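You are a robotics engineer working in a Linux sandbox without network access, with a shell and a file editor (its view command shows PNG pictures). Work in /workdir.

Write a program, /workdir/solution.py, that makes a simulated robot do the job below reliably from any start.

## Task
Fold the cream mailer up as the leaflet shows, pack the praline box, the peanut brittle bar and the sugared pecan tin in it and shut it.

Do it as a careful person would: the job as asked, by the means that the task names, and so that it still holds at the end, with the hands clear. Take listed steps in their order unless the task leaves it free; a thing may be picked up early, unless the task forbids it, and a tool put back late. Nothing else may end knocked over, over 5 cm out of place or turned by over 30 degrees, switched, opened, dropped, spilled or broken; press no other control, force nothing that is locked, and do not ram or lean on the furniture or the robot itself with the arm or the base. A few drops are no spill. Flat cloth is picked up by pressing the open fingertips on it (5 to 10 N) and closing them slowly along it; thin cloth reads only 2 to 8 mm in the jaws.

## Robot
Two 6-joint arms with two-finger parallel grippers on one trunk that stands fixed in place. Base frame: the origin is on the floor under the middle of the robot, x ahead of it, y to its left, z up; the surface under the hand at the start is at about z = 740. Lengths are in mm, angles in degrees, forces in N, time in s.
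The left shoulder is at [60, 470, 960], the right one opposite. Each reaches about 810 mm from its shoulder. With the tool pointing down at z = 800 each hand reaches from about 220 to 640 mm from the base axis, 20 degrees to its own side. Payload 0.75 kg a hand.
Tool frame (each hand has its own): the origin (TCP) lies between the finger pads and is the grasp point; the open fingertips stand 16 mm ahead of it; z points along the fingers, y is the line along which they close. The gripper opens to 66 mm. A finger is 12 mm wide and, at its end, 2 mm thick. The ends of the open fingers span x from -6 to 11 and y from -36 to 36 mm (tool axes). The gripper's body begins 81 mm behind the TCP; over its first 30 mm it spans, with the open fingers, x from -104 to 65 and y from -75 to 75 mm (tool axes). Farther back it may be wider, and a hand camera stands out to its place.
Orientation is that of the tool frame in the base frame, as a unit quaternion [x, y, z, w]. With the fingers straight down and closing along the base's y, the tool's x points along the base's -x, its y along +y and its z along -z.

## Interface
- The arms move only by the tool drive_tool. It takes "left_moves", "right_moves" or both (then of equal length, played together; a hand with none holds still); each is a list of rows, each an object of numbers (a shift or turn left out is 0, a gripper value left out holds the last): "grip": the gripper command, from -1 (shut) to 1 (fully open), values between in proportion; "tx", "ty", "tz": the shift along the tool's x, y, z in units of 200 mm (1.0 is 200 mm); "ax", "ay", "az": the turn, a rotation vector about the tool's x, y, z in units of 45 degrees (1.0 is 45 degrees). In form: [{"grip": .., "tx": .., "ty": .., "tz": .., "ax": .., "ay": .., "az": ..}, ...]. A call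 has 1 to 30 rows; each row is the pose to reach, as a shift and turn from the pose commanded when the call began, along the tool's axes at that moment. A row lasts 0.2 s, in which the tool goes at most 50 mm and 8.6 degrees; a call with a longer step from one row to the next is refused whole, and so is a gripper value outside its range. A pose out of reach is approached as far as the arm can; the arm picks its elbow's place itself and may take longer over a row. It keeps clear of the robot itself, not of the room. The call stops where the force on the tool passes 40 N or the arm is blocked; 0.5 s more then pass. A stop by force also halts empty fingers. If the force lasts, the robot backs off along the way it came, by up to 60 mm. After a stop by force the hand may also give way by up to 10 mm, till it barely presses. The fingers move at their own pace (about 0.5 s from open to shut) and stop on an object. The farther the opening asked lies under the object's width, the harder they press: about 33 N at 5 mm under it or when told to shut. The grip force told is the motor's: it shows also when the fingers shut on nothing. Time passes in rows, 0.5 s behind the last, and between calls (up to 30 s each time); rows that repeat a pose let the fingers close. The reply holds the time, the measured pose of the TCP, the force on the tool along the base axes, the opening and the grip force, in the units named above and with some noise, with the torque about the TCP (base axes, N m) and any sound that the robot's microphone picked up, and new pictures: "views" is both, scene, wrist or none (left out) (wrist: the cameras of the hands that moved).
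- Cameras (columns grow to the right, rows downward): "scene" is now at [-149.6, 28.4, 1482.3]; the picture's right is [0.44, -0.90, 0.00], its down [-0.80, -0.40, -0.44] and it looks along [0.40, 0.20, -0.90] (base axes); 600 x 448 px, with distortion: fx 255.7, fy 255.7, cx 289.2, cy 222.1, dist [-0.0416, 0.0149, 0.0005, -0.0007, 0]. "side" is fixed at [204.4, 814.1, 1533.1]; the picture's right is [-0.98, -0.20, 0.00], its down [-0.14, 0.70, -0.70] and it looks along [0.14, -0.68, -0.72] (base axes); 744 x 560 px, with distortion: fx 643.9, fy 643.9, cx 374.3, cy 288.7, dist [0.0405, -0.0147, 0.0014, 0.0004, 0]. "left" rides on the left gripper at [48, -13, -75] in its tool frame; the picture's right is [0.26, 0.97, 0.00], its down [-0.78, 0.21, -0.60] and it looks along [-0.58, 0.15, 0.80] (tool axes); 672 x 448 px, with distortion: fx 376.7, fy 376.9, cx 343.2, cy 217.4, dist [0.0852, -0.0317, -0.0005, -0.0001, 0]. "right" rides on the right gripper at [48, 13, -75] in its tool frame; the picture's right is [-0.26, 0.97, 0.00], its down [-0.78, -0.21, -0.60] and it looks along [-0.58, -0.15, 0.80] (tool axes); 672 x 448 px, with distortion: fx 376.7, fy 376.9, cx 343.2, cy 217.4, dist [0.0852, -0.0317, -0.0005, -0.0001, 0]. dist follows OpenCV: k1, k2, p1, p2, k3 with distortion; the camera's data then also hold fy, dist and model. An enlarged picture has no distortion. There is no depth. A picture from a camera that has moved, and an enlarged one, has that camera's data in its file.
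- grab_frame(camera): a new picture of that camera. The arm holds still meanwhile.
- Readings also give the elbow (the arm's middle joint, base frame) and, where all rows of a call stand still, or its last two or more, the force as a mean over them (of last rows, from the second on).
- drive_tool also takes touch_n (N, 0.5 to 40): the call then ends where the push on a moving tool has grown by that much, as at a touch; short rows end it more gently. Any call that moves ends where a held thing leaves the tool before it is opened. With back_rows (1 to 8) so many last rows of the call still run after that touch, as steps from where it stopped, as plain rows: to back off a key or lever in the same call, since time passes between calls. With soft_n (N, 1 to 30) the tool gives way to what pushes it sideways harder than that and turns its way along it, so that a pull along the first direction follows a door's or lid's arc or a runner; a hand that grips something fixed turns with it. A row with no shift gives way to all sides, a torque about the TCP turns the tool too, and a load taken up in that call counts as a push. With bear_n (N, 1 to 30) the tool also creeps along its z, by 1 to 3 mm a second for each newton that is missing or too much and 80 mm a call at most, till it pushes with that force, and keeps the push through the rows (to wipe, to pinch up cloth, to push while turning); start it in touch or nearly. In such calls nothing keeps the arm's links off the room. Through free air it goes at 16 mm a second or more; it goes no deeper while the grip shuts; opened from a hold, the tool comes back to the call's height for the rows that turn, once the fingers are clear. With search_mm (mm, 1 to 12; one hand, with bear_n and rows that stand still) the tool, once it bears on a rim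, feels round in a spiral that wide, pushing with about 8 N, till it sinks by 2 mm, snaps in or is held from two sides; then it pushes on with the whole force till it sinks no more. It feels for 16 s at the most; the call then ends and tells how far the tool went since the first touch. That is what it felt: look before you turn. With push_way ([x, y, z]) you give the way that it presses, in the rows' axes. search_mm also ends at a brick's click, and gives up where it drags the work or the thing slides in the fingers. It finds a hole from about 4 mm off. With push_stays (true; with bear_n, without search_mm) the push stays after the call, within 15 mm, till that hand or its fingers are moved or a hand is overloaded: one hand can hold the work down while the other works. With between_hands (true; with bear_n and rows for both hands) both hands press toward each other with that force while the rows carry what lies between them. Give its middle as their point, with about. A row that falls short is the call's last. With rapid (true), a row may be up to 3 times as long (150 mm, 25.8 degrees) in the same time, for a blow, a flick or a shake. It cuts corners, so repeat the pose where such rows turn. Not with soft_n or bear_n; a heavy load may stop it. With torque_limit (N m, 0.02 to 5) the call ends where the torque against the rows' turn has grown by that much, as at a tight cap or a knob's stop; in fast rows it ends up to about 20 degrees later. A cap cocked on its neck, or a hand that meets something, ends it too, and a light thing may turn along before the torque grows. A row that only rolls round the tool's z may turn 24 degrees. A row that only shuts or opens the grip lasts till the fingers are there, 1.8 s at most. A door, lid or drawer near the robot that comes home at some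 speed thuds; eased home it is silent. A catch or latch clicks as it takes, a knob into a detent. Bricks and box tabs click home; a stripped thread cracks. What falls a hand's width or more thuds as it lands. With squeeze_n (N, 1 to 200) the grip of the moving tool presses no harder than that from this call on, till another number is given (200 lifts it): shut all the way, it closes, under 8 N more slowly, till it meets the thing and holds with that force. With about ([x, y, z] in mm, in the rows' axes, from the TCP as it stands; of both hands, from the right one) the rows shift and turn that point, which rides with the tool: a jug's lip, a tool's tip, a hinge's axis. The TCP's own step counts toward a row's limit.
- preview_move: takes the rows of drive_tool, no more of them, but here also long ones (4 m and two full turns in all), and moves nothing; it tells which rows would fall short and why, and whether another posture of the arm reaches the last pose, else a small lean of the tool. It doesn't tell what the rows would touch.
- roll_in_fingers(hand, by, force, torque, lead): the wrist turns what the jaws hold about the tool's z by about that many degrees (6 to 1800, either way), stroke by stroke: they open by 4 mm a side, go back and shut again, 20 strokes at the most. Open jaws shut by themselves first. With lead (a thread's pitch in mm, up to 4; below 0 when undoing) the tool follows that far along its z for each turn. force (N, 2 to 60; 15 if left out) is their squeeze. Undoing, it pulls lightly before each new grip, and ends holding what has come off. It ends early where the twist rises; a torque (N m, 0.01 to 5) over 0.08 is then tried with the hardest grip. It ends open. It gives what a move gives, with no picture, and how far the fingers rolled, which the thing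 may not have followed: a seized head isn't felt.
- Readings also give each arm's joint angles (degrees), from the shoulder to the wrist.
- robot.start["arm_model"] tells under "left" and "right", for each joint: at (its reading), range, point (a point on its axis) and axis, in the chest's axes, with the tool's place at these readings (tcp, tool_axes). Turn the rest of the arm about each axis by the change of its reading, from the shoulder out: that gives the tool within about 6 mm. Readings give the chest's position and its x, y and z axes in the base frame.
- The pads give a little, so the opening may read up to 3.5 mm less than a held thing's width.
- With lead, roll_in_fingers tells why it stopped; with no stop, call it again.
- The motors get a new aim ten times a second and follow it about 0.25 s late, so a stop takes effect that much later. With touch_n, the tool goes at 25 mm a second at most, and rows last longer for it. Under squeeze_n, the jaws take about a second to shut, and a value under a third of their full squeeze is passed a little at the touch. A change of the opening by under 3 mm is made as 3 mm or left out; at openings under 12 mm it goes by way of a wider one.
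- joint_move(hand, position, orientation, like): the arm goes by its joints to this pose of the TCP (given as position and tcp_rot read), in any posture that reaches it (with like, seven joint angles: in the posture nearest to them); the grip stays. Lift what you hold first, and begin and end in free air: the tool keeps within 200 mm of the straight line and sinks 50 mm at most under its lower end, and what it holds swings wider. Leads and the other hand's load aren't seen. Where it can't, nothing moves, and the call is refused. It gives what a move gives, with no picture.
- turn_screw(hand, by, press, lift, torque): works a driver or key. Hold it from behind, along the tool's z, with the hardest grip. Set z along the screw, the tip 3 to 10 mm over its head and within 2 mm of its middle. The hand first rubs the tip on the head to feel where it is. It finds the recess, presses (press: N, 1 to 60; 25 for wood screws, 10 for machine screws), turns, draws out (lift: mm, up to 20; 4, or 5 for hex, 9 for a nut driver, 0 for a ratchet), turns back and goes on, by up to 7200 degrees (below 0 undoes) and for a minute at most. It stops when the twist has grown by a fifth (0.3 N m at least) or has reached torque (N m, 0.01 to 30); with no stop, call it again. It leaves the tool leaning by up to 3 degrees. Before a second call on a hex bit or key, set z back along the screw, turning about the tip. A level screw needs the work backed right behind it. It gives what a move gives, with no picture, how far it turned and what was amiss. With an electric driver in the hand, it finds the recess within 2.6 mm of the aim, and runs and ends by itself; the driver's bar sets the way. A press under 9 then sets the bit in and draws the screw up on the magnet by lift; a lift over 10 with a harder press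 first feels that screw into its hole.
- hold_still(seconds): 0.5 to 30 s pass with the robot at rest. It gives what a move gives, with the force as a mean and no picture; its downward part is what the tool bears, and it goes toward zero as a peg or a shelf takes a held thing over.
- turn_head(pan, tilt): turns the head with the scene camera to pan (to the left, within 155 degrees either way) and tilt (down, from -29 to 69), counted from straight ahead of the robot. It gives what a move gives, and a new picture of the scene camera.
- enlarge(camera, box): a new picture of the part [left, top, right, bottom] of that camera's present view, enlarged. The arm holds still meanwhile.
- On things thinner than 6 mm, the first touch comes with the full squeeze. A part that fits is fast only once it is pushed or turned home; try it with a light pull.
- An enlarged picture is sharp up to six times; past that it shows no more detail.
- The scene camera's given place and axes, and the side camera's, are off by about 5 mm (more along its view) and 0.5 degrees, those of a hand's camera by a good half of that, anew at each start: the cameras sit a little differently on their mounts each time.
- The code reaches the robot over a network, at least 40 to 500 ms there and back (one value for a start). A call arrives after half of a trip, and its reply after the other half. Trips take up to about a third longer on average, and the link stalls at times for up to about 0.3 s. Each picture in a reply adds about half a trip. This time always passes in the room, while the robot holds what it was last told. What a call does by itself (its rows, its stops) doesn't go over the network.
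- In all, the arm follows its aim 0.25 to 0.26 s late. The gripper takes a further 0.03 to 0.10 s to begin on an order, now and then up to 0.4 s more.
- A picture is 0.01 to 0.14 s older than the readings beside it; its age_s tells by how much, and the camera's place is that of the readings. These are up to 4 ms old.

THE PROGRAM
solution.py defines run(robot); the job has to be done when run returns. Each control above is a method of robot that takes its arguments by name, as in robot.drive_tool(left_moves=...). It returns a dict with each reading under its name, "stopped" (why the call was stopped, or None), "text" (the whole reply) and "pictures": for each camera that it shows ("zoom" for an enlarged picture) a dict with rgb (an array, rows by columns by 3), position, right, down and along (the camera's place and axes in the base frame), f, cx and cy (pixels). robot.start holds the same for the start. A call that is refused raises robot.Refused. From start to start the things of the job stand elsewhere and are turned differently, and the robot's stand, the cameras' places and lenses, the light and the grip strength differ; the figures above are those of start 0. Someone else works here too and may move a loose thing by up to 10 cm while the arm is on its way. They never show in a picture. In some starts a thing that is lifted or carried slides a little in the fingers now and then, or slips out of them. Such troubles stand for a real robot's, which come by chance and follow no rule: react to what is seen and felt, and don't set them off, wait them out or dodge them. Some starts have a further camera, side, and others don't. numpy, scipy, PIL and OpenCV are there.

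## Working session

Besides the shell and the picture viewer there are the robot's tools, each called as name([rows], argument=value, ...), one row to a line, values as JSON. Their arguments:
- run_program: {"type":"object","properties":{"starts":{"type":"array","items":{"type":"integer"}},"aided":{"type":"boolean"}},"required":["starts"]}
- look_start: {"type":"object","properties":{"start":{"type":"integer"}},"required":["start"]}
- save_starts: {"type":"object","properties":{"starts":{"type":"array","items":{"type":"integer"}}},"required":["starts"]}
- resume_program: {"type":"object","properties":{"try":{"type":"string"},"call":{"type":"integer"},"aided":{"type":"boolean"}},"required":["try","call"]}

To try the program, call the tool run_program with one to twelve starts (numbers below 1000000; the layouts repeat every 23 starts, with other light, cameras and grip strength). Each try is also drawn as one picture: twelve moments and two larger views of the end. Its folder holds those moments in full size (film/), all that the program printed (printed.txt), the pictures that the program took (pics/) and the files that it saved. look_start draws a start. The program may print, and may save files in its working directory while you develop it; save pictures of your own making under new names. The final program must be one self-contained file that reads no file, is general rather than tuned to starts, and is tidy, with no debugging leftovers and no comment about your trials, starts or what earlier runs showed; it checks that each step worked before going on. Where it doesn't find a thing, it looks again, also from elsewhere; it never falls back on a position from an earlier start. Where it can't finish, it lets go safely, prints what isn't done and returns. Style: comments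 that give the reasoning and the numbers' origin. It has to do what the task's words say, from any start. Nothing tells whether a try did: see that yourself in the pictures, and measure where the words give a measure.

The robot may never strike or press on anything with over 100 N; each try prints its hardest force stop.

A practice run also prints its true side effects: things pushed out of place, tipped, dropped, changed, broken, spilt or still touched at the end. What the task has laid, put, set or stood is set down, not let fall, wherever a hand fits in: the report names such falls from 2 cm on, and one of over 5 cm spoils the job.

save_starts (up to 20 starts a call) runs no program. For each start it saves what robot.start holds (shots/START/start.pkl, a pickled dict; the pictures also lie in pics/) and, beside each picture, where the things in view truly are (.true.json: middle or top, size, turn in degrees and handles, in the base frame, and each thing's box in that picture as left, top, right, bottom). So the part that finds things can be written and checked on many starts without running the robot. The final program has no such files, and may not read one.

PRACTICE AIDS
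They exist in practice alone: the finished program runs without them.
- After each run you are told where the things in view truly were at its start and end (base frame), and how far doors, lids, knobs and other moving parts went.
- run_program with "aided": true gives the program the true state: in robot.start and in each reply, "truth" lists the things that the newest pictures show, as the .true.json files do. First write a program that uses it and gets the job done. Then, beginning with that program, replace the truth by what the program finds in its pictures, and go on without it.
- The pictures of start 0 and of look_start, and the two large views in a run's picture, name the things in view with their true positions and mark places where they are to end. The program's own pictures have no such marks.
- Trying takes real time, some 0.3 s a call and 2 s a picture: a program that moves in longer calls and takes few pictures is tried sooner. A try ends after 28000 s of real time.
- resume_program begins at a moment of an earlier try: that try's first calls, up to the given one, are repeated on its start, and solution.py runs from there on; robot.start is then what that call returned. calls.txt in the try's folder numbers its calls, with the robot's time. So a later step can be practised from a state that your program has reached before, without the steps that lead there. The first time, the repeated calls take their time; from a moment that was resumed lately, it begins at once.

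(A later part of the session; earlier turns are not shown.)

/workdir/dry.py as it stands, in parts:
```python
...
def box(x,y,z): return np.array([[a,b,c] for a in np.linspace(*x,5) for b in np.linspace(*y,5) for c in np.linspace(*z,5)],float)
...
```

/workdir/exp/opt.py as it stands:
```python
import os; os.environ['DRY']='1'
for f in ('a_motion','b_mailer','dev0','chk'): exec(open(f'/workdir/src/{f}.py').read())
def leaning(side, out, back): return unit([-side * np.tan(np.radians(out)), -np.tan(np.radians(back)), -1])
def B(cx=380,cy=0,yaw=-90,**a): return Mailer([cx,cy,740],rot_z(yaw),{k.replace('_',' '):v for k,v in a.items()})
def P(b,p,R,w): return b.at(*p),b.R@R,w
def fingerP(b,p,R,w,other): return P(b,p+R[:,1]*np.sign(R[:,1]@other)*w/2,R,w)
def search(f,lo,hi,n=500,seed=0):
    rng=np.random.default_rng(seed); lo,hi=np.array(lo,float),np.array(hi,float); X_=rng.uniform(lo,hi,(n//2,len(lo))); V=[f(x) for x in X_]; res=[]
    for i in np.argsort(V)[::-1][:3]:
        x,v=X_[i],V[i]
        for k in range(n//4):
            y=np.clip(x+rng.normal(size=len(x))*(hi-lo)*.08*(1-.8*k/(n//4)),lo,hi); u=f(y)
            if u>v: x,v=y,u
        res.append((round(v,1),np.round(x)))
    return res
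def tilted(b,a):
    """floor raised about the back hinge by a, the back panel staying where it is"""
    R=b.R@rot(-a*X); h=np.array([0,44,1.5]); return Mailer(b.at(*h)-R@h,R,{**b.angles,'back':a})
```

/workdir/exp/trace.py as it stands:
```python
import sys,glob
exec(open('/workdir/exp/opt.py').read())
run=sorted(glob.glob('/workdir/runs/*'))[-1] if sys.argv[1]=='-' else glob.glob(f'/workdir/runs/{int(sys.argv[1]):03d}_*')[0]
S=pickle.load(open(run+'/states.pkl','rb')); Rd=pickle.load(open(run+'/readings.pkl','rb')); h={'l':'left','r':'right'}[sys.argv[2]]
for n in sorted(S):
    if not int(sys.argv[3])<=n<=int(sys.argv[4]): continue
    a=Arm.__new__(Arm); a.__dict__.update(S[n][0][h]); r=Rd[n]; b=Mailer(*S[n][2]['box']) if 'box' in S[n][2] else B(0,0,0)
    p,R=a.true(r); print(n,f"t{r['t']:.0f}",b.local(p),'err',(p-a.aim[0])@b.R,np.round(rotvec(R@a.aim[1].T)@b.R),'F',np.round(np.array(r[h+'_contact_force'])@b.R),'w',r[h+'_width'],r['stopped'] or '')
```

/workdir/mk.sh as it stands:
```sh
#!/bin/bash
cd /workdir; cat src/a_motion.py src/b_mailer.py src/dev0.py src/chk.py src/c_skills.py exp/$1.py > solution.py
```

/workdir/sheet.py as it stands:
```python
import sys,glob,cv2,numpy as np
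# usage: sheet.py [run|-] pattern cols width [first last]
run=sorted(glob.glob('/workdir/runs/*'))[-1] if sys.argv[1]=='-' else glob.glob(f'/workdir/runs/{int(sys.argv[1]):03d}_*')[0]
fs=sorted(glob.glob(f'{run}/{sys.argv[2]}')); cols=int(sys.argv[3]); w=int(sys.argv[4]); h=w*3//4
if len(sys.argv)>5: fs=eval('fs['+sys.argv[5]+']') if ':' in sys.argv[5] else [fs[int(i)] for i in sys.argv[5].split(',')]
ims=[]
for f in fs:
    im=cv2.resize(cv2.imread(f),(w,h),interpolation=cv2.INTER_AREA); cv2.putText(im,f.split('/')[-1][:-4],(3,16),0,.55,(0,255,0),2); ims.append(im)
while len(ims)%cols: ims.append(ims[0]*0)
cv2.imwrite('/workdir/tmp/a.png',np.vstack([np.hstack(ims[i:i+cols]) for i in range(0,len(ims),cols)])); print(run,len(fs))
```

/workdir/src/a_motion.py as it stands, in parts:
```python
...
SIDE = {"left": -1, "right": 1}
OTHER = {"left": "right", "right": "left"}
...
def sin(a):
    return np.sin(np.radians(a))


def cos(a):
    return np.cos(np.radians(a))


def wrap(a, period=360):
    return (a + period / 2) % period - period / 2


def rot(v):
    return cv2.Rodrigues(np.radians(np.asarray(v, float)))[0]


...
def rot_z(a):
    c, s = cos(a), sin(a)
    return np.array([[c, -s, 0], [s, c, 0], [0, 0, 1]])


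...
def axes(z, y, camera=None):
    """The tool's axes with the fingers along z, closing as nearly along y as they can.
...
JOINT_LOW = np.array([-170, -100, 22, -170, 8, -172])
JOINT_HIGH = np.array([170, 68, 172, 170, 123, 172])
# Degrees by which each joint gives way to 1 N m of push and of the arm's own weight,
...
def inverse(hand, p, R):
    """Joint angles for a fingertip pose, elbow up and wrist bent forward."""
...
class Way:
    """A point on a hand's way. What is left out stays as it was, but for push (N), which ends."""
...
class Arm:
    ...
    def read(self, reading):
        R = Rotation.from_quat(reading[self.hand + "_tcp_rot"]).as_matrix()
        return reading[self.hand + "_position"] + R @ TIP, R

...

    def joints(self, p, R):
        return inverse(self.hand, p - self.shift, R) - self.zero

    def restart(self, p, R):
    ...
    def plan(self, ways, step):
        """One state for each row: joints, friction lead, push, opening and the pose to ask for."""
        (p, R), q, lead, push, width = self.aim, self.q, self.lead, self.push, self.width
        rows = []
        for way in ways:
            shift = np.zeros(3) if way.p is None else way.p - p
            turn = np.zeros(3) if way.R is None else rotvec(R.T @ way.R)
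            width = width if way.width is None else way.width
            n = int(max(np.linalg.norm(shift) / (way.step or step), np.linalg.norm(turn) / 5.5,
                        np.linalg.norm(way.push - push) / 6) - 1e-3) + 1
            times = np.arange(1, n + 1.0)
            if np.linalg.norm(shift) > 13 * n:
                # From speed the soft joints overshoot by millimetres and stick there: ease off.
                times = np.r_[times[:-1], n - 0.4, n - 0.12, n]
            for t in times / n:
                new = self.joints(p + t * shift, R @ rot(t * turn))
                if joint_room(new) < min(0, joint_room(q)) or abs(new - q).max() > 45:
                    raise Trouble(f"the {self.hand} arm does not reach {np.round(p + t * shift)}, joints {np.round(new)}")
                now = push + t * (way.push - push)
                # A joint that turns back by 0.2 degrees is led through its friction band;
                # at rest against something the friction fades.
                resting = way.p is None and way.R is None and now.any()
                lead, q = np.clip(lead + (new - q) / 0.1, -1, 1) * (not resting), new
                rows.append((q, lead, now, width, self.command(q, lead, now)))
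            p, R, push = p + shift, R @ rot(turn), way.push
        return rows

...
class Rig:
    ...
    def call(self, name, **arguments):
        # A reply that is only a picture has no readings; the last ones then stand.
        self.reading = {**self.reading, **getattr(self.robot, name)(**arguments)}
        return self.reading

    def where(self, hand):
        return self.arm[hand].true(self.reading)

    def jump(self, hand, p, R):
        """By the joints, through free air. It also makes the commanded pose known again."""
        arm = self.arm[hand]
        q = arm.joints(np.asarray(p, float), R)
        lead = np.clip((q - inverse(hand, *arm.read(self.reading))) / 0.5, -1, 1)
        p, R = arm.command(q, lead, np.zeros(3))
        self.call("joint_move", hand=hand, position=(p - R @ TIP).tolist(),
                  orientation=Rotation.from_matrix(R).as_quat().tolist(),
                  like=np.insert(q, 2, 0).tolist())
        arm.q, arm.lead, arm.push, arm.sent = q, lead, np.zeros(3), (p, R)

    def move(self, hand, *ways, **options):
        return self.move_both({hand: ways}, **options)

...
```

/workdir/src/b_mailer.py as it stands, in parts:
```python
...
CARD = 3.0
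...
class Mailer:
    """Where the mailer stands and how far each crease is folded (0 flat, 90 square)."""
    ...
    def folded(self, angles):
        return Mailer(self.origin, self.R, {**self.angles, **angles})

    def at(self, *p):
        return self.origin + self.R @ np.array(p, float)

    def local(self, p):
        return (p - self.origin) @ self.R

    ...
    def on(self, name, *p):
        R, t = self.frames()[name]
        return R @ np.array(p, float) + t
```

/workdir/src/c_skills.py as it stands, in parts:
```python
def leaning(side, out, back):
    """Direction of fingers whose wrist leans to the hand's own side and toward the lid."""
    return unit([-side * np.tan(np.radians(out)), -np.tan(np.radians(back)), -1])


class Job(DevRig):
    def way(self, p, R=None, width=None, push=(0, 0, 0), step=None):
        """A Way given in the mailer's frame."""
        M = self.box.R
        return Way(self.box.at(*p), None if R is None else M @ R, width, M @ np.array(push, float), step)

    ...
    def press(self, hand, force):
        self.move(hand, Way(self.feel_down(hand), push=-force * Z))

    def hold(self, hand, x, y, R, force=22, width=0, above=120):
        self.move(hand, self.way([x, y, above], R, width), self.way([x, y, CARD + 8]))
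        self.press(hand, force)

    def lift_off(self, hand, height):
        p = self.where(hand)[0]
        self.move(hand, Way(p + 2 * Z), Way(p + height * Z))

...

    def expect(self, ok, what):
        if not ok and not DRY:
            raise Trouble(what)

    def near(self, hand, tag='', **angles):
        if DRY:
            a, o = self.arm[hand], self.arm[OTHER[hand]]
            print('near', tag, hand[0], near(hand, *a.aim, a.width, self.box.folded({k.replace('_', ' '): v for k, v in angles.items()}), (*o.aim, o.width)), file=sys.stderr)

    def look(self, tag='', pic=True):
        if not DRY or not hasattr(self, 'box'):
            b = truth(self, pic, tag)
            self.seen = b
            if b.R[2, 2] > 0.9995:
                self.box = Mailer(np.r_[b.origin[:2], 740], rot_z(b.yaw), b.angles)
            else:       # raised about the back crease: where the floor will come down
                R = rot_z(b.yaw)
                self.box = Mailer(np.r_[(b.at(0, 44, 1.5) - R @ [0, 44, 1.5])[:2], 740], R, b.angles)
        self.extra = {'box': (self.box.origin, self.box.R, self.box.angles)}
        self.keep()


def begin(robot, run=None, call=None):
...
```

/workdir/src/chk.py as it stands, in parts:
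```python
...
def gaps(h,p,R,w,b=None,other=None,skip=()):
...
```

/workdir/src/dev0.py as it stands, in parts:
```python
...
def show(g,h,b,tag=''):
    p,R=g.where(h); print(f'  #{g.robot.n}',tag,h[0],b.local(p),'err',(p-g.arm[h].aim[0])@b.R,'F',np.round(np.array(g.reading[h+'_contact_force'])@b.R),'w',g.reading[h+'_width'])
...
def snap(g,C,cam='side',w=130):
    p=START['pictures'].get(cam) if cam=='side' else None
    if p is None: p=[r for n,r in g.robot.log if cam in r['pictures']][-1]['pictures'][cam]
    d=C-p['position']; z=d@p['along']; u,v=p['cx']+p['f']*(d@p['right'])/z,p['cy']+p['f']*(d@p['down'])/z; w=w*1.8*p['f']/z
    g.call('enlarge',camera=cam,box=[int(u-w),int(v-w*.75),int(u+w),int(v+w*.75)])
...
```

```bash
cd /workdir; python3 -c "
import pickle
s=pickle.load(open('shots/4/start.pkl','rb'))
m=s['arm_model']['left']
print([ (j['range']) for j in m['joints']] if 'joints' in m else m)"
python3 - <<'EOF'
s=open('/workdir/src/c_skills.py').read()
s=s.replace("    def expect(",'''    def fold_back(self, hand):
        s, holder = SIDE[hand], OTHER[hand]
        rest = self.box.angles['back']
        flat = Mailer([0, 0, 0], np.eye(3))

        def grip(a, off=0, width=None, force=0, facing=None):
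            z = -s * sin(72) * X - cos(72) * Y
            p = flat.folded({'back': a}).on('lid', *np.array([s * 62, 172, CARD / 2]) - off * z)
            R = rot(max(a, facing or 0) * X) @ axes(z, Z, -Y)
            across = cos(a) * Z - sin(a) * Y
            return self.way(p, R, width, force * (across * min(a - rest, a / 2) / 26 - 4 * Z), step=12)

        first = grip(rest, 95, 66, facing=78)
        self.lift_off(hand, 40)
        self.jump(hand, first.p + 60 * Z, first.R)
        self.move(hand, first, grip(rest, 0, 66, facing=78))
        self.look('in'); self.near(hand, 'in')
        self.move(hand, *[grip(a, 0, w, facing=f) for a, w, f in ((40, 66, 70), (50, 50, 62), (60, 25, 60), (60, 0, 60))], Way(), Way(), Way())
        self.look('pinched'); show(self, hand, self.box)
        self.lift_off(holder, 25)
        self.move(holder, self.way([-s * 170, 0, 130]))
        for part in ((70, 80, 90), (100, 110, 120), (130, 137, 143)):
            self.move(hand, *[grip(a, force=1) for a in part])
            self.look(part[-1], False); show(self, hand, self.box)
        self.call('hold_still', seconds=10)
        snap(self, self.box.at(0, 0, 40), w=130)
        self.move(hand, *[grip(a, force=(a - 85) / 56) for a in (130, 115, 100, 85)])
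        self.move(hand, Way(width=50), Way(), Way(), grip(85, 95))
        self.look('released')

    def expect(''')
open('/workdir/src/c_skills.py','w').write(s)
EOF
cat > exp/e18.py <<'EOF'
def run(robot):
    g=begin(robot,32,104)
    g.fold_back('left')
EOF
./mk.sh e18; python3 dry.py
```

```text
{'at': [61.61, 24.09, 0.0, 60.02, 0.02, 97.33, 61.24], 'range': [[-175.0, 175.0], [-104.0, 70.0], [0.0, 0.0], [2.0, 178.0], [-175.0, 175.0], [-105.0, 126.0], [-175.0, 175.0]], 'point': [[60.0, 470.0, -48.0], [60.0, 470.0, 0.0], [60.0, 470.0, 0.0], [144.1, 314.4, 249.6], [238.7, 139.4, 270.1], [286.0, 51.9, 280.3], [284.7, 54.2, 175.6]], 'axis': [[0.0, 0.0, -1.0], [0.8797, 0.4755, 0.0], [0.0, 0.0, 0.0], [0.8797, 0.4755, 0.0], [-0.473, 0.8751, -0.1025], [0.8798, 0.4754, -0.0004], [0.0123, -0.0221, 0.9997]], 'slides': [False, False, False, False, False, False, False], 'tcp': [283.6, 56.3, 80.6], 'tool_axes': [[-0.9999, 0.0055, 0.0117], [0.0058, 0.9997, 0.022], [-0.0115, 0.0221, -0.9997]]}Traceback (most recent call last):
  File "/workdir/dry.py", line 37, in <module>
    with contextlib.redirect_stdout(io.StringIO()): f(F)
                                                    ~^^^
  File "/workdir/solution.py", line 684, in run
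    g.fold_back('left')
    ~~~~~~~~~~~^^^^^^^^
  File "/workdir/solution.py", line 637, in fold_back
    self.move(hand, first, grip(rest, 0, 66, facing=78))
    ~~~~~~~~~^^^^^^^^^^^^^^^^^^^^^^^^^^^^^^^^^^^^^^^^^^^
  File "/workdir/solution.py", line 248, in move
    return self.move_both({hand: ways}, **options)
           ~~~~~~~~~~~~~~^^^^^^^^^^^^^^^^^^^^^^^^^
  File "/workdir/solution.py", line 251, in move_both
    plans = {hand: self.arm[hand].plan(way, step) for hand, way in ways.items()}
                   ~~~~~~~~~~~~~~~~~~~^^^^^^^^^^^
  File "/workdir/solution.py", line 203, in plan
    raise Trouble(f"the {self.hand} arm does not reach {np.round(p + t * shift)}, joints {np.round(new)}")
<run_path>.Trouble: the left arm does not reach [590. 137. 819.], joints [  13.   69.   45.   75.   79. -100.]
```

```bash
cd /workdir; sed -i 's/JOINT_HIGH = np.array(\[170, 68,/JOINT_HIGH = np.array([170, 69.3,/' src/a_motion.py; sed -i "s/p = flat.folded({'back': a}).on('lid', \*np.array(\[s \* 62, 172, CARD \/ 2\]) - off \* z)/p = flat.folded({'back': a}).on('lid', s * (62 + off), 172, CARD \/ 2)/; s/first = grip(rest, 95, 66, facing=78)/first = grip(rest, 88, 66, facing=78)/" src/c_skills.py; ./mk.sh e18; python3 dry.py
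```

```text
Traceback (most recent call last):
  File "/workdir/dry.py", line 37, in <module>
    with contextlib.redirect_stdout(io.StringIO()): f(F)
                                                    ~^^^
  File "/workdir/solution.py", line 684, in run
    g.fold_back('left')
    ~~~~~~~~~~~^^^^^^^^
  File "/workdir/solution.py", line 637, in fold_back
    self.move(hand, first, grip(rest, 0, 66, facing=78))
    ~~~~~~~~~^^^^^^^^^^^^^^^^^^^^^^^^^^^^^^^^^^^^^^^^^^^
  File "/workdir/solution.py", line 248, in move
    return self.move_both({hand: ways}, **options)
           ~~~~~~~~~~~~~~^^^^^^^^^^^^^^^^^^^^^^^^^
  File "/workdir/solution.py", line 251, in move_both
    plans = {hand: self.arm[hand].plan(way, step) for hand, way in ways.items()}
                   ~~~~~~~~~~~~~~~~~~~^^^^^^^^^^^
  File "/workdir/solution.py", line 203, in plan
    raise Trouble(f"the {self.hand} arm does not reach {np.round(p + t * shift)}, joints {np.round(new)}")
<run_path>.Trouble: the left arm does not reach [559.  59. 805.], joints [  21.   70.   48.   79.   71. -101.]
```

```bash
cd /workdir; sed -i "s/first = grip(rest, 88, 66, facing=78)/first = grip(rest + 3, 88, 66, facing=80)/; s/first, grip(rest, 0, 66, facing=78))/first, grip(rest + 3, 0, 66, facing=80))/; s/(62 + off), 172,/(62 + off), 169,/; s/((40, 66, 70), (50, 50, 62)/((42, 66, 74), (50, 50, 64)/" src/c_skills.py; ./mk.sh e18; python3 dry.py
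```

```text
near in l f+1/K 4, t+1/K 1, room 2
Traceback (most recent call last):
  File "/workdir/dry.py", line 37, in <module>
    with contextlib.redirect_stdout(io.StringIO()): f(F)
                                                    ~^^^
  File "/workdir/solution.py", line 684, in run
    g.fold_back('left')
    ~~~~~~~~~~~^^^^^^^^
  File "/workdir/solution.py", line 644, in fold_back
    self.move(hand, *[grip(a, force=1) for a in part])
    ~~~~~~~~~^^^^^^^^^^^^^^^^^^^^^^^^^^^^^^^^^^^^^^^^^
  File "/workdir/solution.py", line 248, in move
    return self.move_both({hand: ways}, **options)
           ~~~~~~~~~~~~~~^^^^^^^^^^^^^^^^^^^^^^^^^
  File "/workdir/solution.py", line 251, in move_both
    plans = {hand: self.arm[hand].plan(way, step) for hand, way in ways.items()}
                   ~~~~~~~~~~~~~~~~~~~^^^^^^^^^^^
  File "/workdir/solution.py", line 203, in plan
    raise Trouble(f"the {self.hand} arm does not reach {np.round(p + t * shift)}, joints {np.round(new)}")
<run_path>.Trouble: the left arm does not reach [395.  60. 854.], joints [  32.   35.  112.  112.   58. -175.]
```

```bash
cd /workdir; sed -i "s/z = -s \* sin(72) \* X - cos(72) \* Y/z = -s * sin(62) * X - cos(62) * Y/; s/@ axes(z, Z, -Y)/@ axes(z, Z, Y)/" src/c_skills.py; sed -i "s/self.look(part\[-1\], False); show(self, hand, self.box)/self.look(part[-1], False); show(self, hand, self.box); self.near(hand, part[-1], back=part[-1])/" src/c_skills.py;  ./mk.sh e18; python3 dry.py
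```

```text
dry oknear in l f-1/K -1, t-1/K 0, room 3
near 90 l f-1/D 1, f-1/K 1, f-1/lW 1, t-1/D 0, t-1/K 2, t-1/lW 0, f+1/D 1, f+1/K 1, f+1/lW 1, t+1/D -2, t+1/K 2, t+1/lW 0
near 120 l f-1/D 1, f-1/K 1, f-1/lW 1, t-1/D 0, t-1/K 2, t-1/lW 0, f+1/D 1, f+1/K 1, f+1/lW 1, t+1/D -2, t+1/K 2, t+1/lW 0
near 143 l f-1/D 1, f-1/K 1, f-1/lW 1, t-1/D 0, t-1/K 2, t-1/lW 0, f+1/D 1, f+1/K 1, f+1/lW 1, t+1/D -2, t+1/K 2, t+1/lW 0
```

resume_program(try="032_start4", call=104, aided=true)

```text
start 4: the program crashed; ended at 143 s after 17 calls; force stops 0; side effects: gift box lid is still touched; picture: runs/033_start4/film.png
truly, at the start (base frame, mm): cream mailer middle [353.0, -24.0, 741.0], turned -94.0 degrees; praline box middle [559.0, 249.0, 748.0], turned 8.0 degrees; cream mailer inside top [357.0, -25.0, 743.0], turned -94.0 degrees; peanut brittle bar middle [391.0, -324.0, 748.0], turned 33.0 degrees; sugared pecan tin middle [629.0, -235.0, 748.0], turned 49.0 degrees; cream mailer right outer wall middle [345.0, -149.0, 741.0], turned to -0.0 degrees (shut 90.0, open 0.0); cream mailer right wall top middle [343.0, -184.0, 741.0], turned to -0.0 degrees (shut 90.0, open 0.0); cream mailer right front ear middle [273.0, -128.0, 741.0], turned to -0.0 degrees (shut 90.0, open 0.0); cream mailer right inner wall middle [341.0, -218.0, 741.0], turned to -0.0 degrees (shut 90.0, open 0.0); cream mailer right back ear middle [420.0, -138.0, 741.0], turned to 0.0 degrees (shut 90.0, open 0.0); cream mailer left front ear middle [287.0, 89.0, 741.0], turned to -0.0 degrees (shut 90.0, open 0.0); cream mailer front wall middle [278.0, -20.0, 741.0], turned to -0.0 degrees (shut 90.0, open 0.0); cream mailer left outer wall middle [361.0, 100.0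, 741.0], turned to -0.0 degrees (shut 90.0, open 0.0); cream mailer left wall top middle [363.0, 135.0, 741.0], turned to -0.0 degrees (shut 90.0, open 0.0); cream mailer back wall middle [429.0, -29.0, 741.0], turned to -0.0 degrees (shut 90.0, open 0.0); cream mailer left inner wall middle [366.0, 169.0, 741.0], turned to -0.0 degrees (shut 90.0, open 0.0)
truly, at the end (base frame, mm): cream mailer middle [293.0, -28.0, 745.0], turned -89.0 degrees; praline box middle [559.0, 249.0, 748.0], turned 8.0 degrees; cream mailer inside top [297.0, -28.0, 746.0], turned -89.0 degrees; peanut brittle bar middle [391.0, -324.0, 748.0], turned 33.0 degrees; sugared pecan tin middle [629.0, -235.0, 748.0], turned 49.0 degrees; cream mailer left lid wing middle [353.0, 80.0, 825.0], turned to 0.0 degrees (shut 90.0, open 0.0); cream mailer lid middle [355.0, -24.0, 829.0], turned to 71.3 degrees (shut 90.0, open 0.0); cream mailer tuck flap middle [318.0, -23.0, 889.0], turned to -0.0 degrees (shut 90.0, open 0.0); cream mailer right lid wing middle [358.0, -129.0, 832.0], turned to -1.3 degrees (shut 90.0, open 0.0); cream mailer left back ear middle [354.0, 83.0, 764.0], turned to 0.0 degrees (shut 90.0, open 0.0); cream mailer back wall middle [357.0, -26.0, 769.0], turned to 50.1 degrees (shut 90.0, open 0.0); cream mailer left outer wall middle [290.0, 97.0, 742.0], turned to 2.1 degrees (shut 90.0, open 0.0); cream mailer left front ear middle [241.0, 80.0, 770.0], turned to -11.3 degrees (shut 90.0, open 0.0); cream mailer right back ear middle [358.0, -135.0, 772.0], turned to 0.0 degrees (shut 90.0, open 0.0); cream mailer left wall top middle [289.0, 131.0, 742.0], turned to 0.0 degrees (shut 90.0, open 0.0); cream mailer front wall middle [246.0, -28.0, 776.0], turned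 to 86.0 degrees (shut 90.0, open 0.0)
truly, parts that move: cream mailer right outer wall turns from 90 (shut) to 0 (open) degrees: -0 at the start, -0 to 1.4 on the way, 0.4 at the end; cream mailer right wall top turns from 90 (shut) to 0 (open) degrees: -0 at the start, -0 to -0 on the way, 0 at the end; cream mailer right front ear turns from 90 (shut) to 0 (open) degrees: -0 at the start, -25.2 to -0 on the way, -11.3 at the end; cream mailer right inner wall turns from 90 (shut) to 0 (open) degrees: -0 at the start, -0 to -0 on the way, -0 at the end; cream mailer right back ear turns from 90 (shut) to 0 (open) degrees: 0 at the start, 0 to 0 on the way, 0 at the end; cream mailer left front ear turns from 90 (shut) to 0 (open) degrees: -0 at the start, -25.2 to -0 on the way, -11.3 at the end; cream mailer front wall turns from 90 (shut) to 0 (open) degrees: -0 at the start, -0 to 145.5 on the way, 86 at the end; cream mailer left outer wall turns from 90 (shut) to 0 (open) degrees: -0 at the start, -0 to 2.2 on the way, 2.1 at the end
  #110 in t130 [399.5  -2.9] -93.9  b=30 f=86 rfe=-11
  #113 pinched t133 [389.6  -5. ] -86.9 tilt1 D=33 b=28 f=86 rfe=-11 ro=1
  #113  l [-62.5 134.2  95.8] err [-12.3  11.  -13.9] F [  5.  17. -11.] w 2.2
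  #119 90 t141 [356.8 -16. ] -87.3 tilt3 D=32 b=57 rW=-1 rfe=-11
  #119  l [-73.   77.2 125.4] err [-1.4  0.2 -1.1] F [2. 6. 2.] w 1.9
  #121 120 t143 [293.8 -28.5] -88.9 tilt2 D=71 b=51 f=86 lfe=-11 lo=2 rW=-1
  #121  l [-73.9  43.9 108.5] err [-1.2  1.  -1.3] F [2. 3. 6.] w 1.9
Traceback (most recent call last):
  File "solution.py", line 684, in run
    g.fold_back('left')
    ~~~~~~~~~~~^^^^^^^^
  File "solution.py", line 644, in fold_back
    self.move(hand, *[grip(a, force=1) for a in part])
    ~~~~~~~~~^^^^^^^^^^^^^^^^^^^^^^^^^^^^^^^^^^^^^^^^^
  File "solution.py", line 248, in move
    return self.move_both({hand: ways}, **options)
           ~~~~~~~~~~~~~~^^^^^^^^^^^^^^^^^^^^^^^^^
  File "solution.py", line 251, in move_both
    plans = {hand: self.arm[hand].plan(way, step) for hand, way in ways.items()}
                   ~~~~~~~~~~~~~~~~~~~^^^^^^^^^^^
  File "solution.py", line 203, in plan
    raise Trouble(f"the {self.hand} arm does not reach {np.round(p + t * shift)}, joints {np.round(new)}")
<run_path>.Trouble: the left arm does not reach [251.  33. 832.], joints [ 64.  29. 135. 174.  56. -46.]
```

```bash
cd /workdir; python3 - <<'EOF'
s=open('/workdir/src/c_skills.py').read()
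s=s.replace("""            print('near', tag, hand[0], near(hand, *a.aim, a.width, self.box.folded({k.replace('_', ' '): v for k, v in angles.items()}), (*o.aim, o.width)), file=sys.stderr)
""","""            b = self.box.folded({k.replace('_', ' '): v for k, v in angles.items()})
            sk = [('t', 'floor'), ('f', 'floor')]
            print('near', tag, hand[0], near(hand, *a.aim, max(a.width, 3), b, (*o.aim, o.width), skip=sk + list(skip)), '| other', near(OTHER[hand], *o.aim, o.width, b, skip=sk), file=sys.stderr)
""").replace("def near(self, hand, tag='', **angles)","def near(self, hand, tag='', skip=(), **angles)")
s=s.replace("""            self.seen = b
            if b.R""","""            self.seen = b
            if not pic and hasattr(self, 'box'):
                self.box = self.box.folded(b.angles)
            elif b.R""")
s=s.replace("""        self.lift_off(hand, 40)
        self.jump(hand, first.p + 60""","""        self.lift_off(hand, 40)
        self.lift_off(holder, 60)
        self.hold(holder, -s * 12, -8, axes(leaning(-s, 33, -3), X, Y), 16, above=63)
        self.jump(hand, first.p + 60""")
s=s.replace("""        self.lift_off(holder, 25)
        self.move(holder, self.way([-s * 170, 0, 130]))
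        for part in ((70, 80, 90), (100, 110, 120), (130, 137, 143)):
            self.move(hand, *[grip(a, force=1) for a in part])
            self.look(part[-1], False); show(self, hand, self.box); self.near(hand, part[-1], back=part[-1])
""","""        for part in ((70, 80), (90, 100), (110, 120), (130, 137, 143)):
            self.move(hand, *[grip(a, force=1) for a in part])
            self.look(part[-1], False); show(self, hand, self.box); self.near(hand, part[-1], ('lid', 'tuck', 'left wing'), back=part[-1])
            if part[-1] == 80:
                self.lift_off(holder, 15)
                self.move(holder, self.way([-s * 190, -10, 130]))
""")
s=s.replace("force * (across * min(a - rest, a / 2) / 26 - 4 * Z)","force * np.interp(a, (60, 90, 143), (0, 3, 5)) * -Z")
s=s.replace("            across = cos(a) * Z - sin(a) * Y\n            return self.way(p, R, width, force","            return self.way(p, R, width, force")
open('/workdir/src/c_skills.py','w').write(s)
EOF
./mk.sh e18; python3 dry.py
```

```text
Traceback (most recent call last):
  File "/workdir/dry.py", line 37, in <module>
    with contextlib.redirect_stdout(io.StringIO()): f(F)
                                                    ~^^^
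  File "/workdir/solution.py", line 690, in run
    g.fold_back('left')
    ~~~~~~~~~~~^^^^^^^^
  File "/workdir/solution.py", line 636, in fold_back
    self.hold(holder, -s * 12, -8, axes(leaning(-s, 33, -3), X, Y), 16, above=63)
    ~~~~~~~~~^^^^^^^^^^^^^^^^^^^^^^^^^^^^^^^^^^^^^^^^^^^^^^^^^^^^^^^^^^^^^^^^^^^^
  File "/workdir/solution.py", line 514, in hold
    self.move(hand, self.way([x, y, above], R, width), self.way([x, y, CARD + 8]))
    ~~~~~~~~~^^^^^^^^^^^^^^^^^^^^^^^^^^^^^^^^^^^^^^^^^^^^^^^^^^^^^^^^^^^^^^^^^^^^^
  File "/workdir/solution.py", line 248, in move
    return self.move_both({hand: ways}, **options)
           ~~~~~~~~~~~~~~^^^^^^^^^^^^^^^^^^^^^^^^^
  File "/workdir/solution.py", line 251, in move_both
    plans = {hand: self.arm[hand].plan(way, step) for hand, way in ways.items()}
                   ~~~~~~~~~~~~~~~~~~~^^^^^^^^^^^
  File "/workdir/solution.py", line 203, in plan
    raise Trouble(f"the {self.hand} arm does not reach {np.round(p + t * shift)}, joints {np.round(new)}")
<run_path>.Trouble: the right arm does not reach [394. -17. 801.], joints [  46.   36.   92.   42.   32. -180.]
```

```bash
cd /workdir; cat > tmp/d.py <<'EOF'
exec(open('/workdir/exp/opt.py').read())
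bs=[B(cx,0,yaw,front=86,back=a) for cx,yaw,a in ((385,-86,88),(410,-95,88))]
for out,back in ((20,-3),(25,-5),(33,-3),(25,-12),(33,-12)):
  for roll in (0,15,-15,30,-30,180,165,195):
    R=axes(leaning(1,out,back),rot_z(roll)@X,rot_z(roll)@Y); o=[]
    for b in bs:
        g=gaps('right',*P(b,[12,-6,3],R,0),b,skip=('floor',)); k=sorted(g,key=g.get)[:2]; o+=[f'{j} {g[j]:.0f}' for j in k]
    print(out,back,roll,o)
EOF
python3 tmp/d.py | awk '{ok=1; n=split($0,a,/[ ,]+/); for(i=4;i<=n;i++) if (a[i] ~ /^-[0-9]/) ok=0; if(ok) print}'
```

```text
25 -12 0 ['f+1/f 0', 'f-1/f 1', 'f+1/f 0', 'f-1/f 1']
```

```bash
cd /workdir; python3 tmp/d.py | grep -E "^(25 -5|33 -12|25 -12) "
```

```text
25 -5 0 ['cam/D -5', 'cam/rW -1', 'cam/D -5', 'cam/rW -1']
25 -5 15 ['cam/D -9', 'room -1', 'cam/D -9', 'f-1/f 4']
25 -5 -15 ['cam/D -8', 'f+1/f 1', 'cam/D -8', 'f+1/f 1']
25 -5 30 ['cam/D -7', 'f-1/f -2', 'cam/D -7', 'room -4']
25 -5 -30 ['cam/D -8', 'f+1/f -4', 'cam/D -8', 'f+1/f -4']
25 -5 180 ['dummy/D -28', 'dummy/K -10', 'dummy/D -28', 'dummy/K -10']
25 -5 165 ['dummy/D -28', 'dummy/rW -23', 'dummy/D -28', 'dummy/rW -23']
25 -5 195 ['dummy/D -32', 'dummy/K -20', 'dummy/D -32', 'dummy/K -20']
25 -12 0 ['f+1/f 0', 'f-1/f 1', 'f+1/f 0', 'f-1/f 1']
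25 -12 15 ['f-1/f -5', 'cam/D 2', 'f-1/f -5', 'cam/D 2']
25 -12 -15 ['f+1/f -7', 'rail/rfe -4', 'f+1/f -7', 'rail/rfe -4']
25 -12 30 ['f-1/f -11', 'room -4', 'f-1/f -11', 'cam/D 4']
25 -12 -30 ['f+1/f -12', 'rail/rfe -4', 'f+1/f -12', 'rail/rfe -4']
25 -12 180 ['dummy/K -19', 'dummy/D -18', 'dummy/K -19', 'dummy/D -18']
25 -12 165 ['dummy/D -25', 'dummy/rW -23', 'dummy/D -25', 'dummy/rW -23']
25 -12 195 ['dummy/K -27', 'dummy/D -21', 'dummy/K -27', 'dummy/D -21']
33 -12 0 ['room -1', 'f-1/f 0', 'f-1/f 0', 'f+1/f 0']
33 -12 15 ['f-1/f -8', 'cam/D 0', 'f-1/f -8', 'room -2']
33 -12 -15 ['rail/rfe -11', 'f+1/f -8', 'rail/rfe -11', 'f+1/f -8']
33 -12 30 ['f-1/f -12', 'cam/D 4', 'f-1/f -12', 'cam/D 4']
33 -12 -30 ['f+1/f -13', 'rail/rfe -12', 'f+1/f -13', 'rail/rfe -12']
33 -12 180 ['dummy/D -17', 'dummy/rW -16', 'dummy/D -17', 'dummy/rW -16']
33 -12 165 ['dummy/rW -22', 'dummy/D -9', 'dummy/rW -22', 'dummy/D -9']
33 -12 195 ['dummy/K -25', 'dummy/D -24', 'dummy/K -25', 'dummy/D -24']
```

```bash
cd /workdir; sed -i "s/self.hold(holder, -s \* 12, -8, axes(leaning(-s, 33, -3), X, Y), 16, above=63)/self.hold(holder, -s * 12, -6, axes(leaning(-s, 22, -8), X, Y), 16, above=90)/; s/self.lift_off(holder, 60)\n        self.hold/XX/" src/c_skills.py; python3 - <<'EOF'
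s=open('/workdir/src/c_skills.py').read()
s=s.replace("self.lift_off(holder, 60)\n        self.hold","self.lift_off(holder, 87)\n        self.hold")
s=s.replace("((70, 80), (90, 100)","((68, 75), (85, 100)").replace("part[-1] == 80","part[-1] == 75")
s=s.replace("[-s * 190, -10, 130]","[-s * 170, -10, 110]")
open('/workdir/src/c_skills.py','w').write(s)
EOF
./mk.sh e18; python3 dry.py
```

```text
Traceback (most recent call last):
  File "/workdir/dry.py", line 37, in <module>
    with contextlib.redirect_stdout(io.StringIO()): f(F)
                                                    ~^^^
  File "/workdir/solution.py", line 690, in run
    g.fold_back('left')
    ~~~~~~~~~~~^^^^^^^^
  File "/workdir/solution.py", line 636, in fold_back
    self.hold(holder, -s * 12, -6, axes(leaning(-s, 22, -8), X, Y), 16, above=90)
    ~~~~~~~~~^^^^^^^^^^^^^^^^^^^^^^^^^^^^^^^^^^^^^^^^^^^^^^^^^^^^^^^^^^^^^^^^^^^^
  File "/workdir/solution.py", line 514, in hold
    self.move(hand, self.way([x, y, above], R, width), self.way([x, y, CARD + 8]))
    ~~~~~~~~~^^^^^^^^^^^^^^^^^^^^^^^^^^^^^^^^^^^^^^^^^^^^^^^^^^^^^^^^^^^^^^^^^^^^^
  File "/workdir/solution.py", line 248, in move
    return self.move_both({hand: ways}, **options)
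           ~~~~~~~~~~~~~~^^^^^^^^^^^^^^^^^^^^^^^^^
  File "/workdir/solution.py", line 251, in move_both
    plans = {hand: self.arm[hand].plan(way, step) for hand, way in ways.items()}
                   ~~~~~~~~~~~~~~~~~~~^^^^^^^^^^^
  File "/workdir/solution.py", line 203, in plan
    raise Trouble(f"the {self.hand} arm does not reach {np.round(p + t * shift)}, joints {np.round(new)}")
<run_path>.Trouble: the right arm does not reach [400. -21. 825.], joints [  47.   34.   88.   25.   36. -180.]
```

```bash
cd /workdir; python3 - <<'EOF'
s=open('/workdir/src/c_skills.py').read()
s=s.replace("""    def lift_off(self""","""    def leave(self, hand, height=110, along=0):
        \"\"\"Draws the hand back along its fingers, then up and out to its own side.\"\"\"
        p, R = self.where(hand)
        back = p + 2 * Z - along * R[:, 2]
        x, y, z = self.box.local(back)
        z = max(z, height)
        self.move(hand, Way(p + 2 * Z), Way(back), self.way([x, y, z]), self.way([SIDE[hand] * 230, y, z]))

    def enter(self, hand, way, height=110):
        \"\"\"Takes up the posture beside the mailer, then comes in over `way` and down to it.\"\"\"
        x, y, z = self.box.local(way.p)
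        z = max(z, height)
        self.jump(hand, self.box.at(SIDE[hand] * 230, y, z + 20), way.R)
        self.move(hand, self.way([x, y, z], width=way.width), way)

    def lift_off(self""")
s=s.replace("""        self.lift_off(hand, 40)
        self.lift_off(holder, 87)
        self.hold(holder, -s * 12, -6, axes(leaning(-s, 22, -8), X, Y), 16, above=90)
        self.jump(hand, first.p + 60 * Z, first.R)
        self.move(hand, first, grip""","""        self.leave(hand)
        self.leave(holder)
        self.enter(holder, self.way([-s * 12, -6, CARD + 8], axes(leaning(-s, 22, -8), X, Y), 0), 85)
        self.press(holder, 16)
        self.enter(hand, first)
        self.move(hand, grip""")
s=s.replace("""                self.lift_off(holder, 15)
                self.move(holder, self.way([-s * 170, -10, 110]))
""","""                self.leave(holder, 30)
""")
open('/workdir/src/c_skills.py','w').write(s)
EOF
./mk.sh e18; python3 dry.py
```

```text
near in l f-1/K -1, t-1/K 0, room 3 | other 
near 75 l  | other 
Traceback (most recent call last):
  File "/workdir/dry.py", line 37, in <module>
    with contextlib.redirect_stdout(io.StringIO()): f(F)
                                                    ~^^^
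  File "/workdir/solution.py", line 705, in run
    g.fold_back('left')
    ~~~~~~~~~~~^^^^^^^^
  File "/workdir/solution.py", line 662, in fold_back
    self.leave(holder, 30)
    ~~~~~~~~~~^^^^^^^^^^^^
  File "/workdir/solution.py", line 523, in leave
    self.move(hand, Way(p + 2 * Z), Way(back), self.way([x, y, z]), self.way([SIDE[hand] * 230, y, z]))
    ~~~~~~~~~^^^^^^^^^^^^^^^^^^^^^^^^^^^^^^^^^^^^^^^^^^^^^^^^^^^^^^^^^^^^^^^^^^^^^^^^^^^^^^^^^^^^^^^^^^
  File "/workdir/solution.py", line 248, in move
    return self.move_both({hand: ways}, **options)
           ~~~~~~~~~~~~~~^^^^^^^^^^^^^^^^^^^^^^^^^
  File "/workdir/solution.py", line 251, in move_both
    plans = {hand: self.arm[hand].plan(way, step) for hand, way in ways.items()}
                   ~~~~~~~~~~~~~~~~~~~^^^^^^^^^^^
  File "/workdir/solution.py", line 203, in plan
    raise Trouble(f"the {self.hand} arm does not reach {np.round(p + t * shift)}, joints {np.round(new)}")
<run_path>.Trouble: the right arm does not reach [ 379. -165.  770.], joints [  39.   25.  117.   31.   21. -173.]
```

```bash
cd /workdir; python3 - <<'EOF'
s=open('/workdir/src/a_motion.py').read()
s=s.replace('''    def joints(self, p, R):
        return inverse(self.hand, p - self.shift, R) - self.zero
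''','''    def joints(self, p, R, like=None):
        """With `like`, the last joint stays on that posture's side of its stop, and short of it."""
        q = inverse(self.hand, p - self.shift, R) - self.zero
        roll = wrap(q[5]) if like is None else like[5] + wrap(q[5] - like[5])
        q[5] = np.clip(roll, JOINT_LOW[5] + 0.5, JOINT_HIGH[5] - 0.5)
        return q
''')
s=s.replace("new = self.joints(p + t * shift, R @ rot(t * turn))","new = self.joints(p + t * shift, R @ rot(t * turn), q)")
s=s.replace('''    def jump(self, hand, p, R):''','''    def jump(self, hand, p, R, like=None):''').replace("q = arm.joints(np.asarray(p, float), R)","q = arm.joints(np.asarray(p, float), R, like)")
open('/workdir/src/a_motion.py','w').write(s)
s=open('/workdir/src/c_skills.py').read()
s=s.replace("""z + 20), way.R)
        self.move(hand, self.way([x, y, z], width=way.width), way)""","""z + 20), way.R, self.arm[hand].joints(way.p, way.R))
        self.move(hand, Way(self.box.at(x, y, z), way.R, way.width), way)""")
s=s.replace("'| other',","'q', np.round(a.q), '| other',")
open('/workdir/src/c_skills.py','w').write(s)
EOF
./mk.sh e18; python3 dry.py
```

```text
dry oknear in l f-1/K -1, t-1/K 0, room 3 q [24. 66. 48. 68. 68. 85.] | other 
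near 75 l  q [26. 48. 75. 72. 65. 82.] | other 
near 100 l  q [ 31.  34. 102.  90.  49.  41.] | other room 4
near 120 l  q [ 36.  30. 117. 119.  46.  -3.] | other room 4
near 143 l  q [ 43.  37. 127. 148.  61. -48.] | other room 4
```

resume_program(try="032_start4", call=104, aided=true)

```text
start 4: the program crashed; ended at 152 s after 19 calls; force stops 0; side effects: gift box is still touched; picture: runs/034_start4/film.png
truly, at the start (base frame, mm): cream mailer middle [353.0, -24.0, 741.0], turned -94.0 degrees; praline box middle [559.0, 249.0, 748.0], turned 8.0 degrees; cream mailer inside top [357.0, -25.0, 743.0], turned -94.0 degrees; peanut brittle bar middle [391.0, -324.0, 748.0], turned 33.0 degrees; sugared pecan tin middle [629.0, -235.0, 748.0], turned 49.0 degrees; cream mailer right outer wall middle [345.0, -149.0, 741.0], turned to -0.0 degrees (shut 90.0, open 0.0); cream mailer right wall top middle [343.0, -184.0, 741.0], turned to -0.0 degrees (shut 90.0, open 0.0); cream mailer right front ear middle [273.0, -128.0, 741.0], turned to -0.0 degrees (shut 90.0, open 0.0); cream mailer right inner wall middle [341.0, -218.0, 741.0], turned to -0.0 degrees (shut 90.0, open 0.0); cream mailer right back ear middle [420.0, -138.0, 741.0], turned to 0.0 degrees (shut 90.0, open 0.0); cream mailer left front ear middle [287.0, 89.0, 741.0], turned to -0.0 degrees (shut 90.0, open 0.0); cream mailer front wall middle [278.0, -20.0, 741.0], turned to -0.0 degrees (shut 90.0, open 0.0); cream mailer left outer wall middle [361.0, 100.0, 741.0], turned to -0.0 degrees (shut 90.0, open 0.0); cream mailer left wall top middle [363.0, 135.0, 741.0], turned to -0.0 degrees (shut 90.0, open 0.0); cream mailer back wall middle [429.0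, -29.0, 741.0], turned to -0.0 degrees (shut 90.0, open 0.0); cream mailer left inner wall middle [366.0, 169.0, 741.0], turned to -0.0 degrees (shut 90.0, open 0.0)
truly, at the end (base frame, mm): cream mailer middle [425.0, 70.0, 741.0], turned -103.0 degrees; praline box middle [560.0, 249.0, 748.0], turned 7.0 degrees; cream mailer inside top [429.0, 69.0, 743.0], turned -103.0 degrees; peanut brittle bar middle [391.0, -324.0, 748.0], turned 33.0 degrees; sugared pecan tin middle [629.0, -235.0, 748.0], turned 49.0 degrees; cream mailer right outer wall middle [397.0, -52.0, 742.0], turned to 0.1 degrees (shut 90.0, open 0.0); cream mailer right front ear middle [352.0, -24.0, 771.0], turned to -11.3 degrees (shut 90.0, open 0.0); cream mailer lid middle [561.0, 39.0, 785.0], turned to -0.7 degrees (shut 90.0, open 0.0); cream mailer right wall top middle [389.0, -86.0, 742.0], turned to -0.0 degrees (shut 90.0, open 0.0); cream mailer tuck flap middle [624.0, 25.0, 813.0], turned to 0.0 degrees (shut 90.0, open 0.0); cream mailer back wall middle [496.0, 54.0, 755.0], turned to 24.5 degrees (shut 90.0, open 0.0); cream mailer left lid wing middle [584.0, 141.0, 784.0], turned to -1.1 degrees (shut 90.0, open 0.0); cream mailer right back ear middle [470.0, -52.0, 754.0], turned to 0.0 degrees (shut 90.0, open 0.0); cream mailer right inner wall middle [382.0, -119.0, 742.0], turned to -0.0 degrees (shut 90.0, open 0.0); cream mailer front wall middle [380.0, 81.0, 773.0], turned to 85.6 degrees (shut 90.0, open 0.0); cream mailer left back ear middle [518.0, 161.0, 754.0], turned to 0.0 degrees (shut 90.0, open 0.0)
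truly, parts that move: cream mailer right outer wall turns from 90 (shut) to 0 (open) degrees: -0 at the start, -0 to 0.1 on the way, 0.1 at the end; cream mailer right wall top turns from 90 (shut) to 0 (open) degrees: -0 at the start, -0 to -0 on the way, -0 at the end; cream mailer right front ear turns from 90 (shut) to 0 (open) degrees: -0 at the start, -11.3 to -0 on the way, -11.3 at the end; cream mailer right inner wall turns from 90 (shut) to 0 (open) degrees: -0 at the start, -0 to -0 on the way, -0 at the end; cream mailer right back ear turns from 90 (shut) to 0 (open) degrees: 0 at the start, 0 to 0 on the way, 0 at the end; cream mailer left front ear turns from 90 (shut) to 0 (open) degrees: -0 at the start, -11.3 to -0 on the way, -11.3 at the end; cream mailer front wall turns from 90 (shut) to 0 (open) degrees: -0 at the start, -0 to 86.4 on the way, 85.6 at the end; cream mailer left outer wall turns from 90 (shut) to 0 (open) degrees: -0 at the start, -0 to -0 on the way, 0 at the end
  #123 in t152 [424.8  70.2] -102.8  D=-1 b=24 f=86 lW=-1 rfe=-11
Traceback (most recent call last):
  File "solution.py", line 709, in run
    g.fold_back('left')
    ~~~~~~~~~~~^^^^^^^^
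  File "solution.py", line 660, in fold_back
    self.move(hand, *[grip(a, 0, w, facing=f) for a, w, f in ((42, 66, 74), (50, 50, 64), (60, 25, 60), (60, 0, 60))], Way(), Way(), Way())
    ~~~~~~~~~^^^^^^^^^^^^^^^^^^^^^^^^^^^^^^^^^^^^^^^^^^^^^^^^^^^^^^^^^^^^^^^^^^^^^^^^^^^^^^^^^^^^^^^^^^^^^^^^^^^^^^^^^^^^^^^^^^^^^^^^^^^^^^
  File "solution.py", line 252, in move
    return self.move_both({hand: ways}, **options)
           ~~~~~~~~~~~~~~^^^^^^^^^^^^^^^^^^^^^^^^^
  File "solution.py", line 255, in move_both
    plans = {hand: self.arm[hand].plan(way, step) for hand, way in ways.items()}
                   ~~~~~~~~~~~~~~~~~~~^^^^^^^^^^^
  File "solution.py", line 207, in plan
    raise Trouble(f"the {self.hand} arm does not reach {np.round(p + t * shift)}, joints {np.round(new)}")
<run_path>.Trouble: the left arm does not reach [560.  69. 815.], joints [21. 70. 38. 65. 76. 91.]
```

```bash
cd /workdir; python3 exp/trace.py - r 104 123;python3 exp/trace.py - l 104 123; python3 sheet.py - 'film/*' 3 500 9,10,11; python3 - <<'EOF'
import pickle
R=pickle.load(open('/workdir/runs/034_start4/readings.pkl','rb'))
for n,r in R.items():
    if 'truth' in r: print(n,[(t['centre'],t['yaw'],t['tilt']) for t in r['truth'] if t['name']=='cream mailer'])
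EOF
```

```text
106 t126 [20.  23.2  2.4] err [ 0.4  0.7 -0.3] [ 0. -0.  0.] F [-2.  0. 16.] w 0.0 
108 t131 [229.5  23.  110.4] err [-0.5 -0.1  0.4] [ 0. -0.  0.] F [-3.  5. -2.] w 0.0 
109 t135 [230.4  -5.7 105.2] err [0.3 0.3 0.3] [ 0.  0. -0.] F [-3.  5. -1.] w 0.0 
111 t140 [12.6 -6.2 12.3] err [ 0.6 -0.2  1.3] [-0. -0. -0.] F [-0.  1.  2.] w 0.0 
113 t141 [12.1 -7.   0.8] err [ 0.1 -1.   1.8] [-0. -0.  0.] F [ 5. -4.  5.] w 0.0 
115 t142 [10.3 -5.6  0.5] err [-1.7  0.4  5.5] [0. 0. 0.] F [ 8. -5.  7.] w 0.0 
117 t144 [10.6 -5.7  0.5] err [ 0.3 -0.1 -0. ] [0. 0. 0.] F [-2.  2.  6.] w 0.0 
118 t146 [10.6 -5.8  0.5] err [ 0.3 -0.2 -0. ] [0. 0. 0.] F [-3.  1.  6.] w 0.0 
120 t149 [10.6 -5.8  0.5] err [ 0.3 -0.2 -0. ] [0. 0. 0.] F [-2.  2.  6.] w 0.0 
122 t152 [10.7 -5.9  0.5] err [ 0.4 -0.3 -0. ] [0. 0. 0.] F [-4.  2.  7.] w 0.0 
123 t152 [ 88.4 -12.6   0.5] err [ 0.5 -0.2 -0. ] [0. 0. 0.] F [-4.  1.  7.] w 0.0 
106 t126 [-230.4  -33.1  123.6] err [-0.4  0.2 -0.3] [ 0. -0.  0.] F [ 3.  4. -2.] w 65.9 
108 t131 [-230.9  -33.5  123.7] err [-0.9 -0.3 -0.2] [ 0. -0.  0.] F [ 4.  2. -1.] w 65.9 
109 t135 [-231.2  -33.8  123.7] err [-1.2 -0.5 -0.2] [ 0. -0.  0.] F [ 3.  2. -2.] w 65.9 
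111 t140 [-231.8  -34.1  123.7] err [-1.8 -0.8 -0.2] [ 0. -0.  0.] F [ 3.  1. -2.] w 65.9 
113 t141 [-231.9  -34.1  123.8] err [-1.9 -0.8 -0.1] [ 0. -0.  0.] F [ 2.  2. -2.] w 65.9 
115 t142 [-232.   -34.1  123.8] err [-2.  -0.8 -0.1] [ 0. -0.  0.] F [ 3.  3. -2.] w 65.9 
117 t144 [-232.   -34.1  123.8] err [-2.  -0.8 -0.1] [ 0. -0.  0.] F [ 2.  2. -1.] w 65.9 
118 t146 [-231.4  149.8  130.2] err [-1.4  0.6  0.2] [0. 0. 0.] F [-1. -8.  1.] w 65.9 
120 t149 [-149.8  149.7   69.8] err [0.2 0.5 0.8] [0. 0. 0.] F [-2. -9.  2.] w 65.9 
122 t152 [-61.8 148.8  69.3] err [ 0.2 -0.4  0.2] [0. 0. 0.] F [ -4. -12.   3.] w 65.9 
123 t152 [ -7.  129.   69.3] err [ 0.3 -0.4  0.2] [0. 0. 0.] F [ -2. -12.   3.] w 65.9 
/workdir/runs/034_start4 3
106 [([400.0, -3.0, 741.0], -94.0, 0)]
108 [([406.0, -3.0, 763.0], -94.0, 29)]
109 [([406.0, -3.0, 763.0], -94.0, 29)]
111 [([424.0, 69.0, 745.0], -103.0, 5)]
113 [([424.0, 69.0, 741.0], -103.0, 0)]
115 [([425.0, 71.0, 741.0], -103.0, 0)]
117 [([425.0, 71.0, 741.0], -103.0, 0)]
118 [([425.0, 70.0, 741.0], -103.0, 0)]
120 [([425.0, 70.0, 741.0], -103.0, 0)]
122 [([425.0, 70.0, 741.0], -103.0, 0)]
123 [([425.0, 70.0, 741.0], -103.0, 0)]
```

```bash
cd /workdir; cat > tmp/d.py <<'EOF'
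exec(open('/workdir/exp/opt.py').read())
def Lpose(b,a):
    R=axes(sin(15)*Y-cos(15)*Z,Y,-X); return fingerP(b,np.array([-22,44,0])+150.3*(sin(a)*Z-cos(a)*Y),R,66,Y)
for top in (80,90):
  bs=[B(cx,0,-90) for cx in (385,410)]
  def f(x,pr=False):
    R=axes(leaning(1,x[2],x[3]),rot_z(x[4])@X,rot_z(x[4])@-Y); v=[]
    for b in bs:
        for a in (top,):
            g=gaps('right',*P(b,[x[0],x[1],3],R,0),tilted(b,a),(*Lpose(b,a)[:2],66),skip=('back',)); g['room']*=1.5; g={k:u for k,u in g.items() if k[-5:]!='table' or k[0]!='f'}
            k=min(g,key=g.get); v.append(g[k])
            if pr: print(k,round(g[k]),np.round(inverse('right',*P(b,[x[0],x[1],3],R,0)[:2])))
    return min(v)
  r=search(f,[0,58,10,10,-120],[50,72,50,45,120],n=300); print(top,r); f(r[0][1],True)
EOF
time python3 tmp/d.py
```

```text
80 [(np.float64(4.2), array([44., 71., 31., 18., 12.])), (np.float64(3.2), array([ 32.,  68.,  41.,  23., -23.])), (np.float64(0.9), array([ 29.,  63.,  34.,  22., -30.]))]
cam/ro 3 [35. 60. 57. 38. 64.  9.]
cam/ro 3 [34. 66. 45. 37. 70. 11.]
90 [(np.float64(-2.7), array([43., 70., 36., 26., -0.])), (np.float64(-4.7), array([10., 64., 50., 30., -6.])), (np.float64(-5.3), array([ 8., 65., 42., 25., 33.]))]
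cam/ro -6 [33. 65. 50. 44. 72. 24.]
cam/ro -6 [32. 72. 36. 42. 78. 28.]
real	0m8.303s
user	0m8.408s
sys	0m0.088s
```

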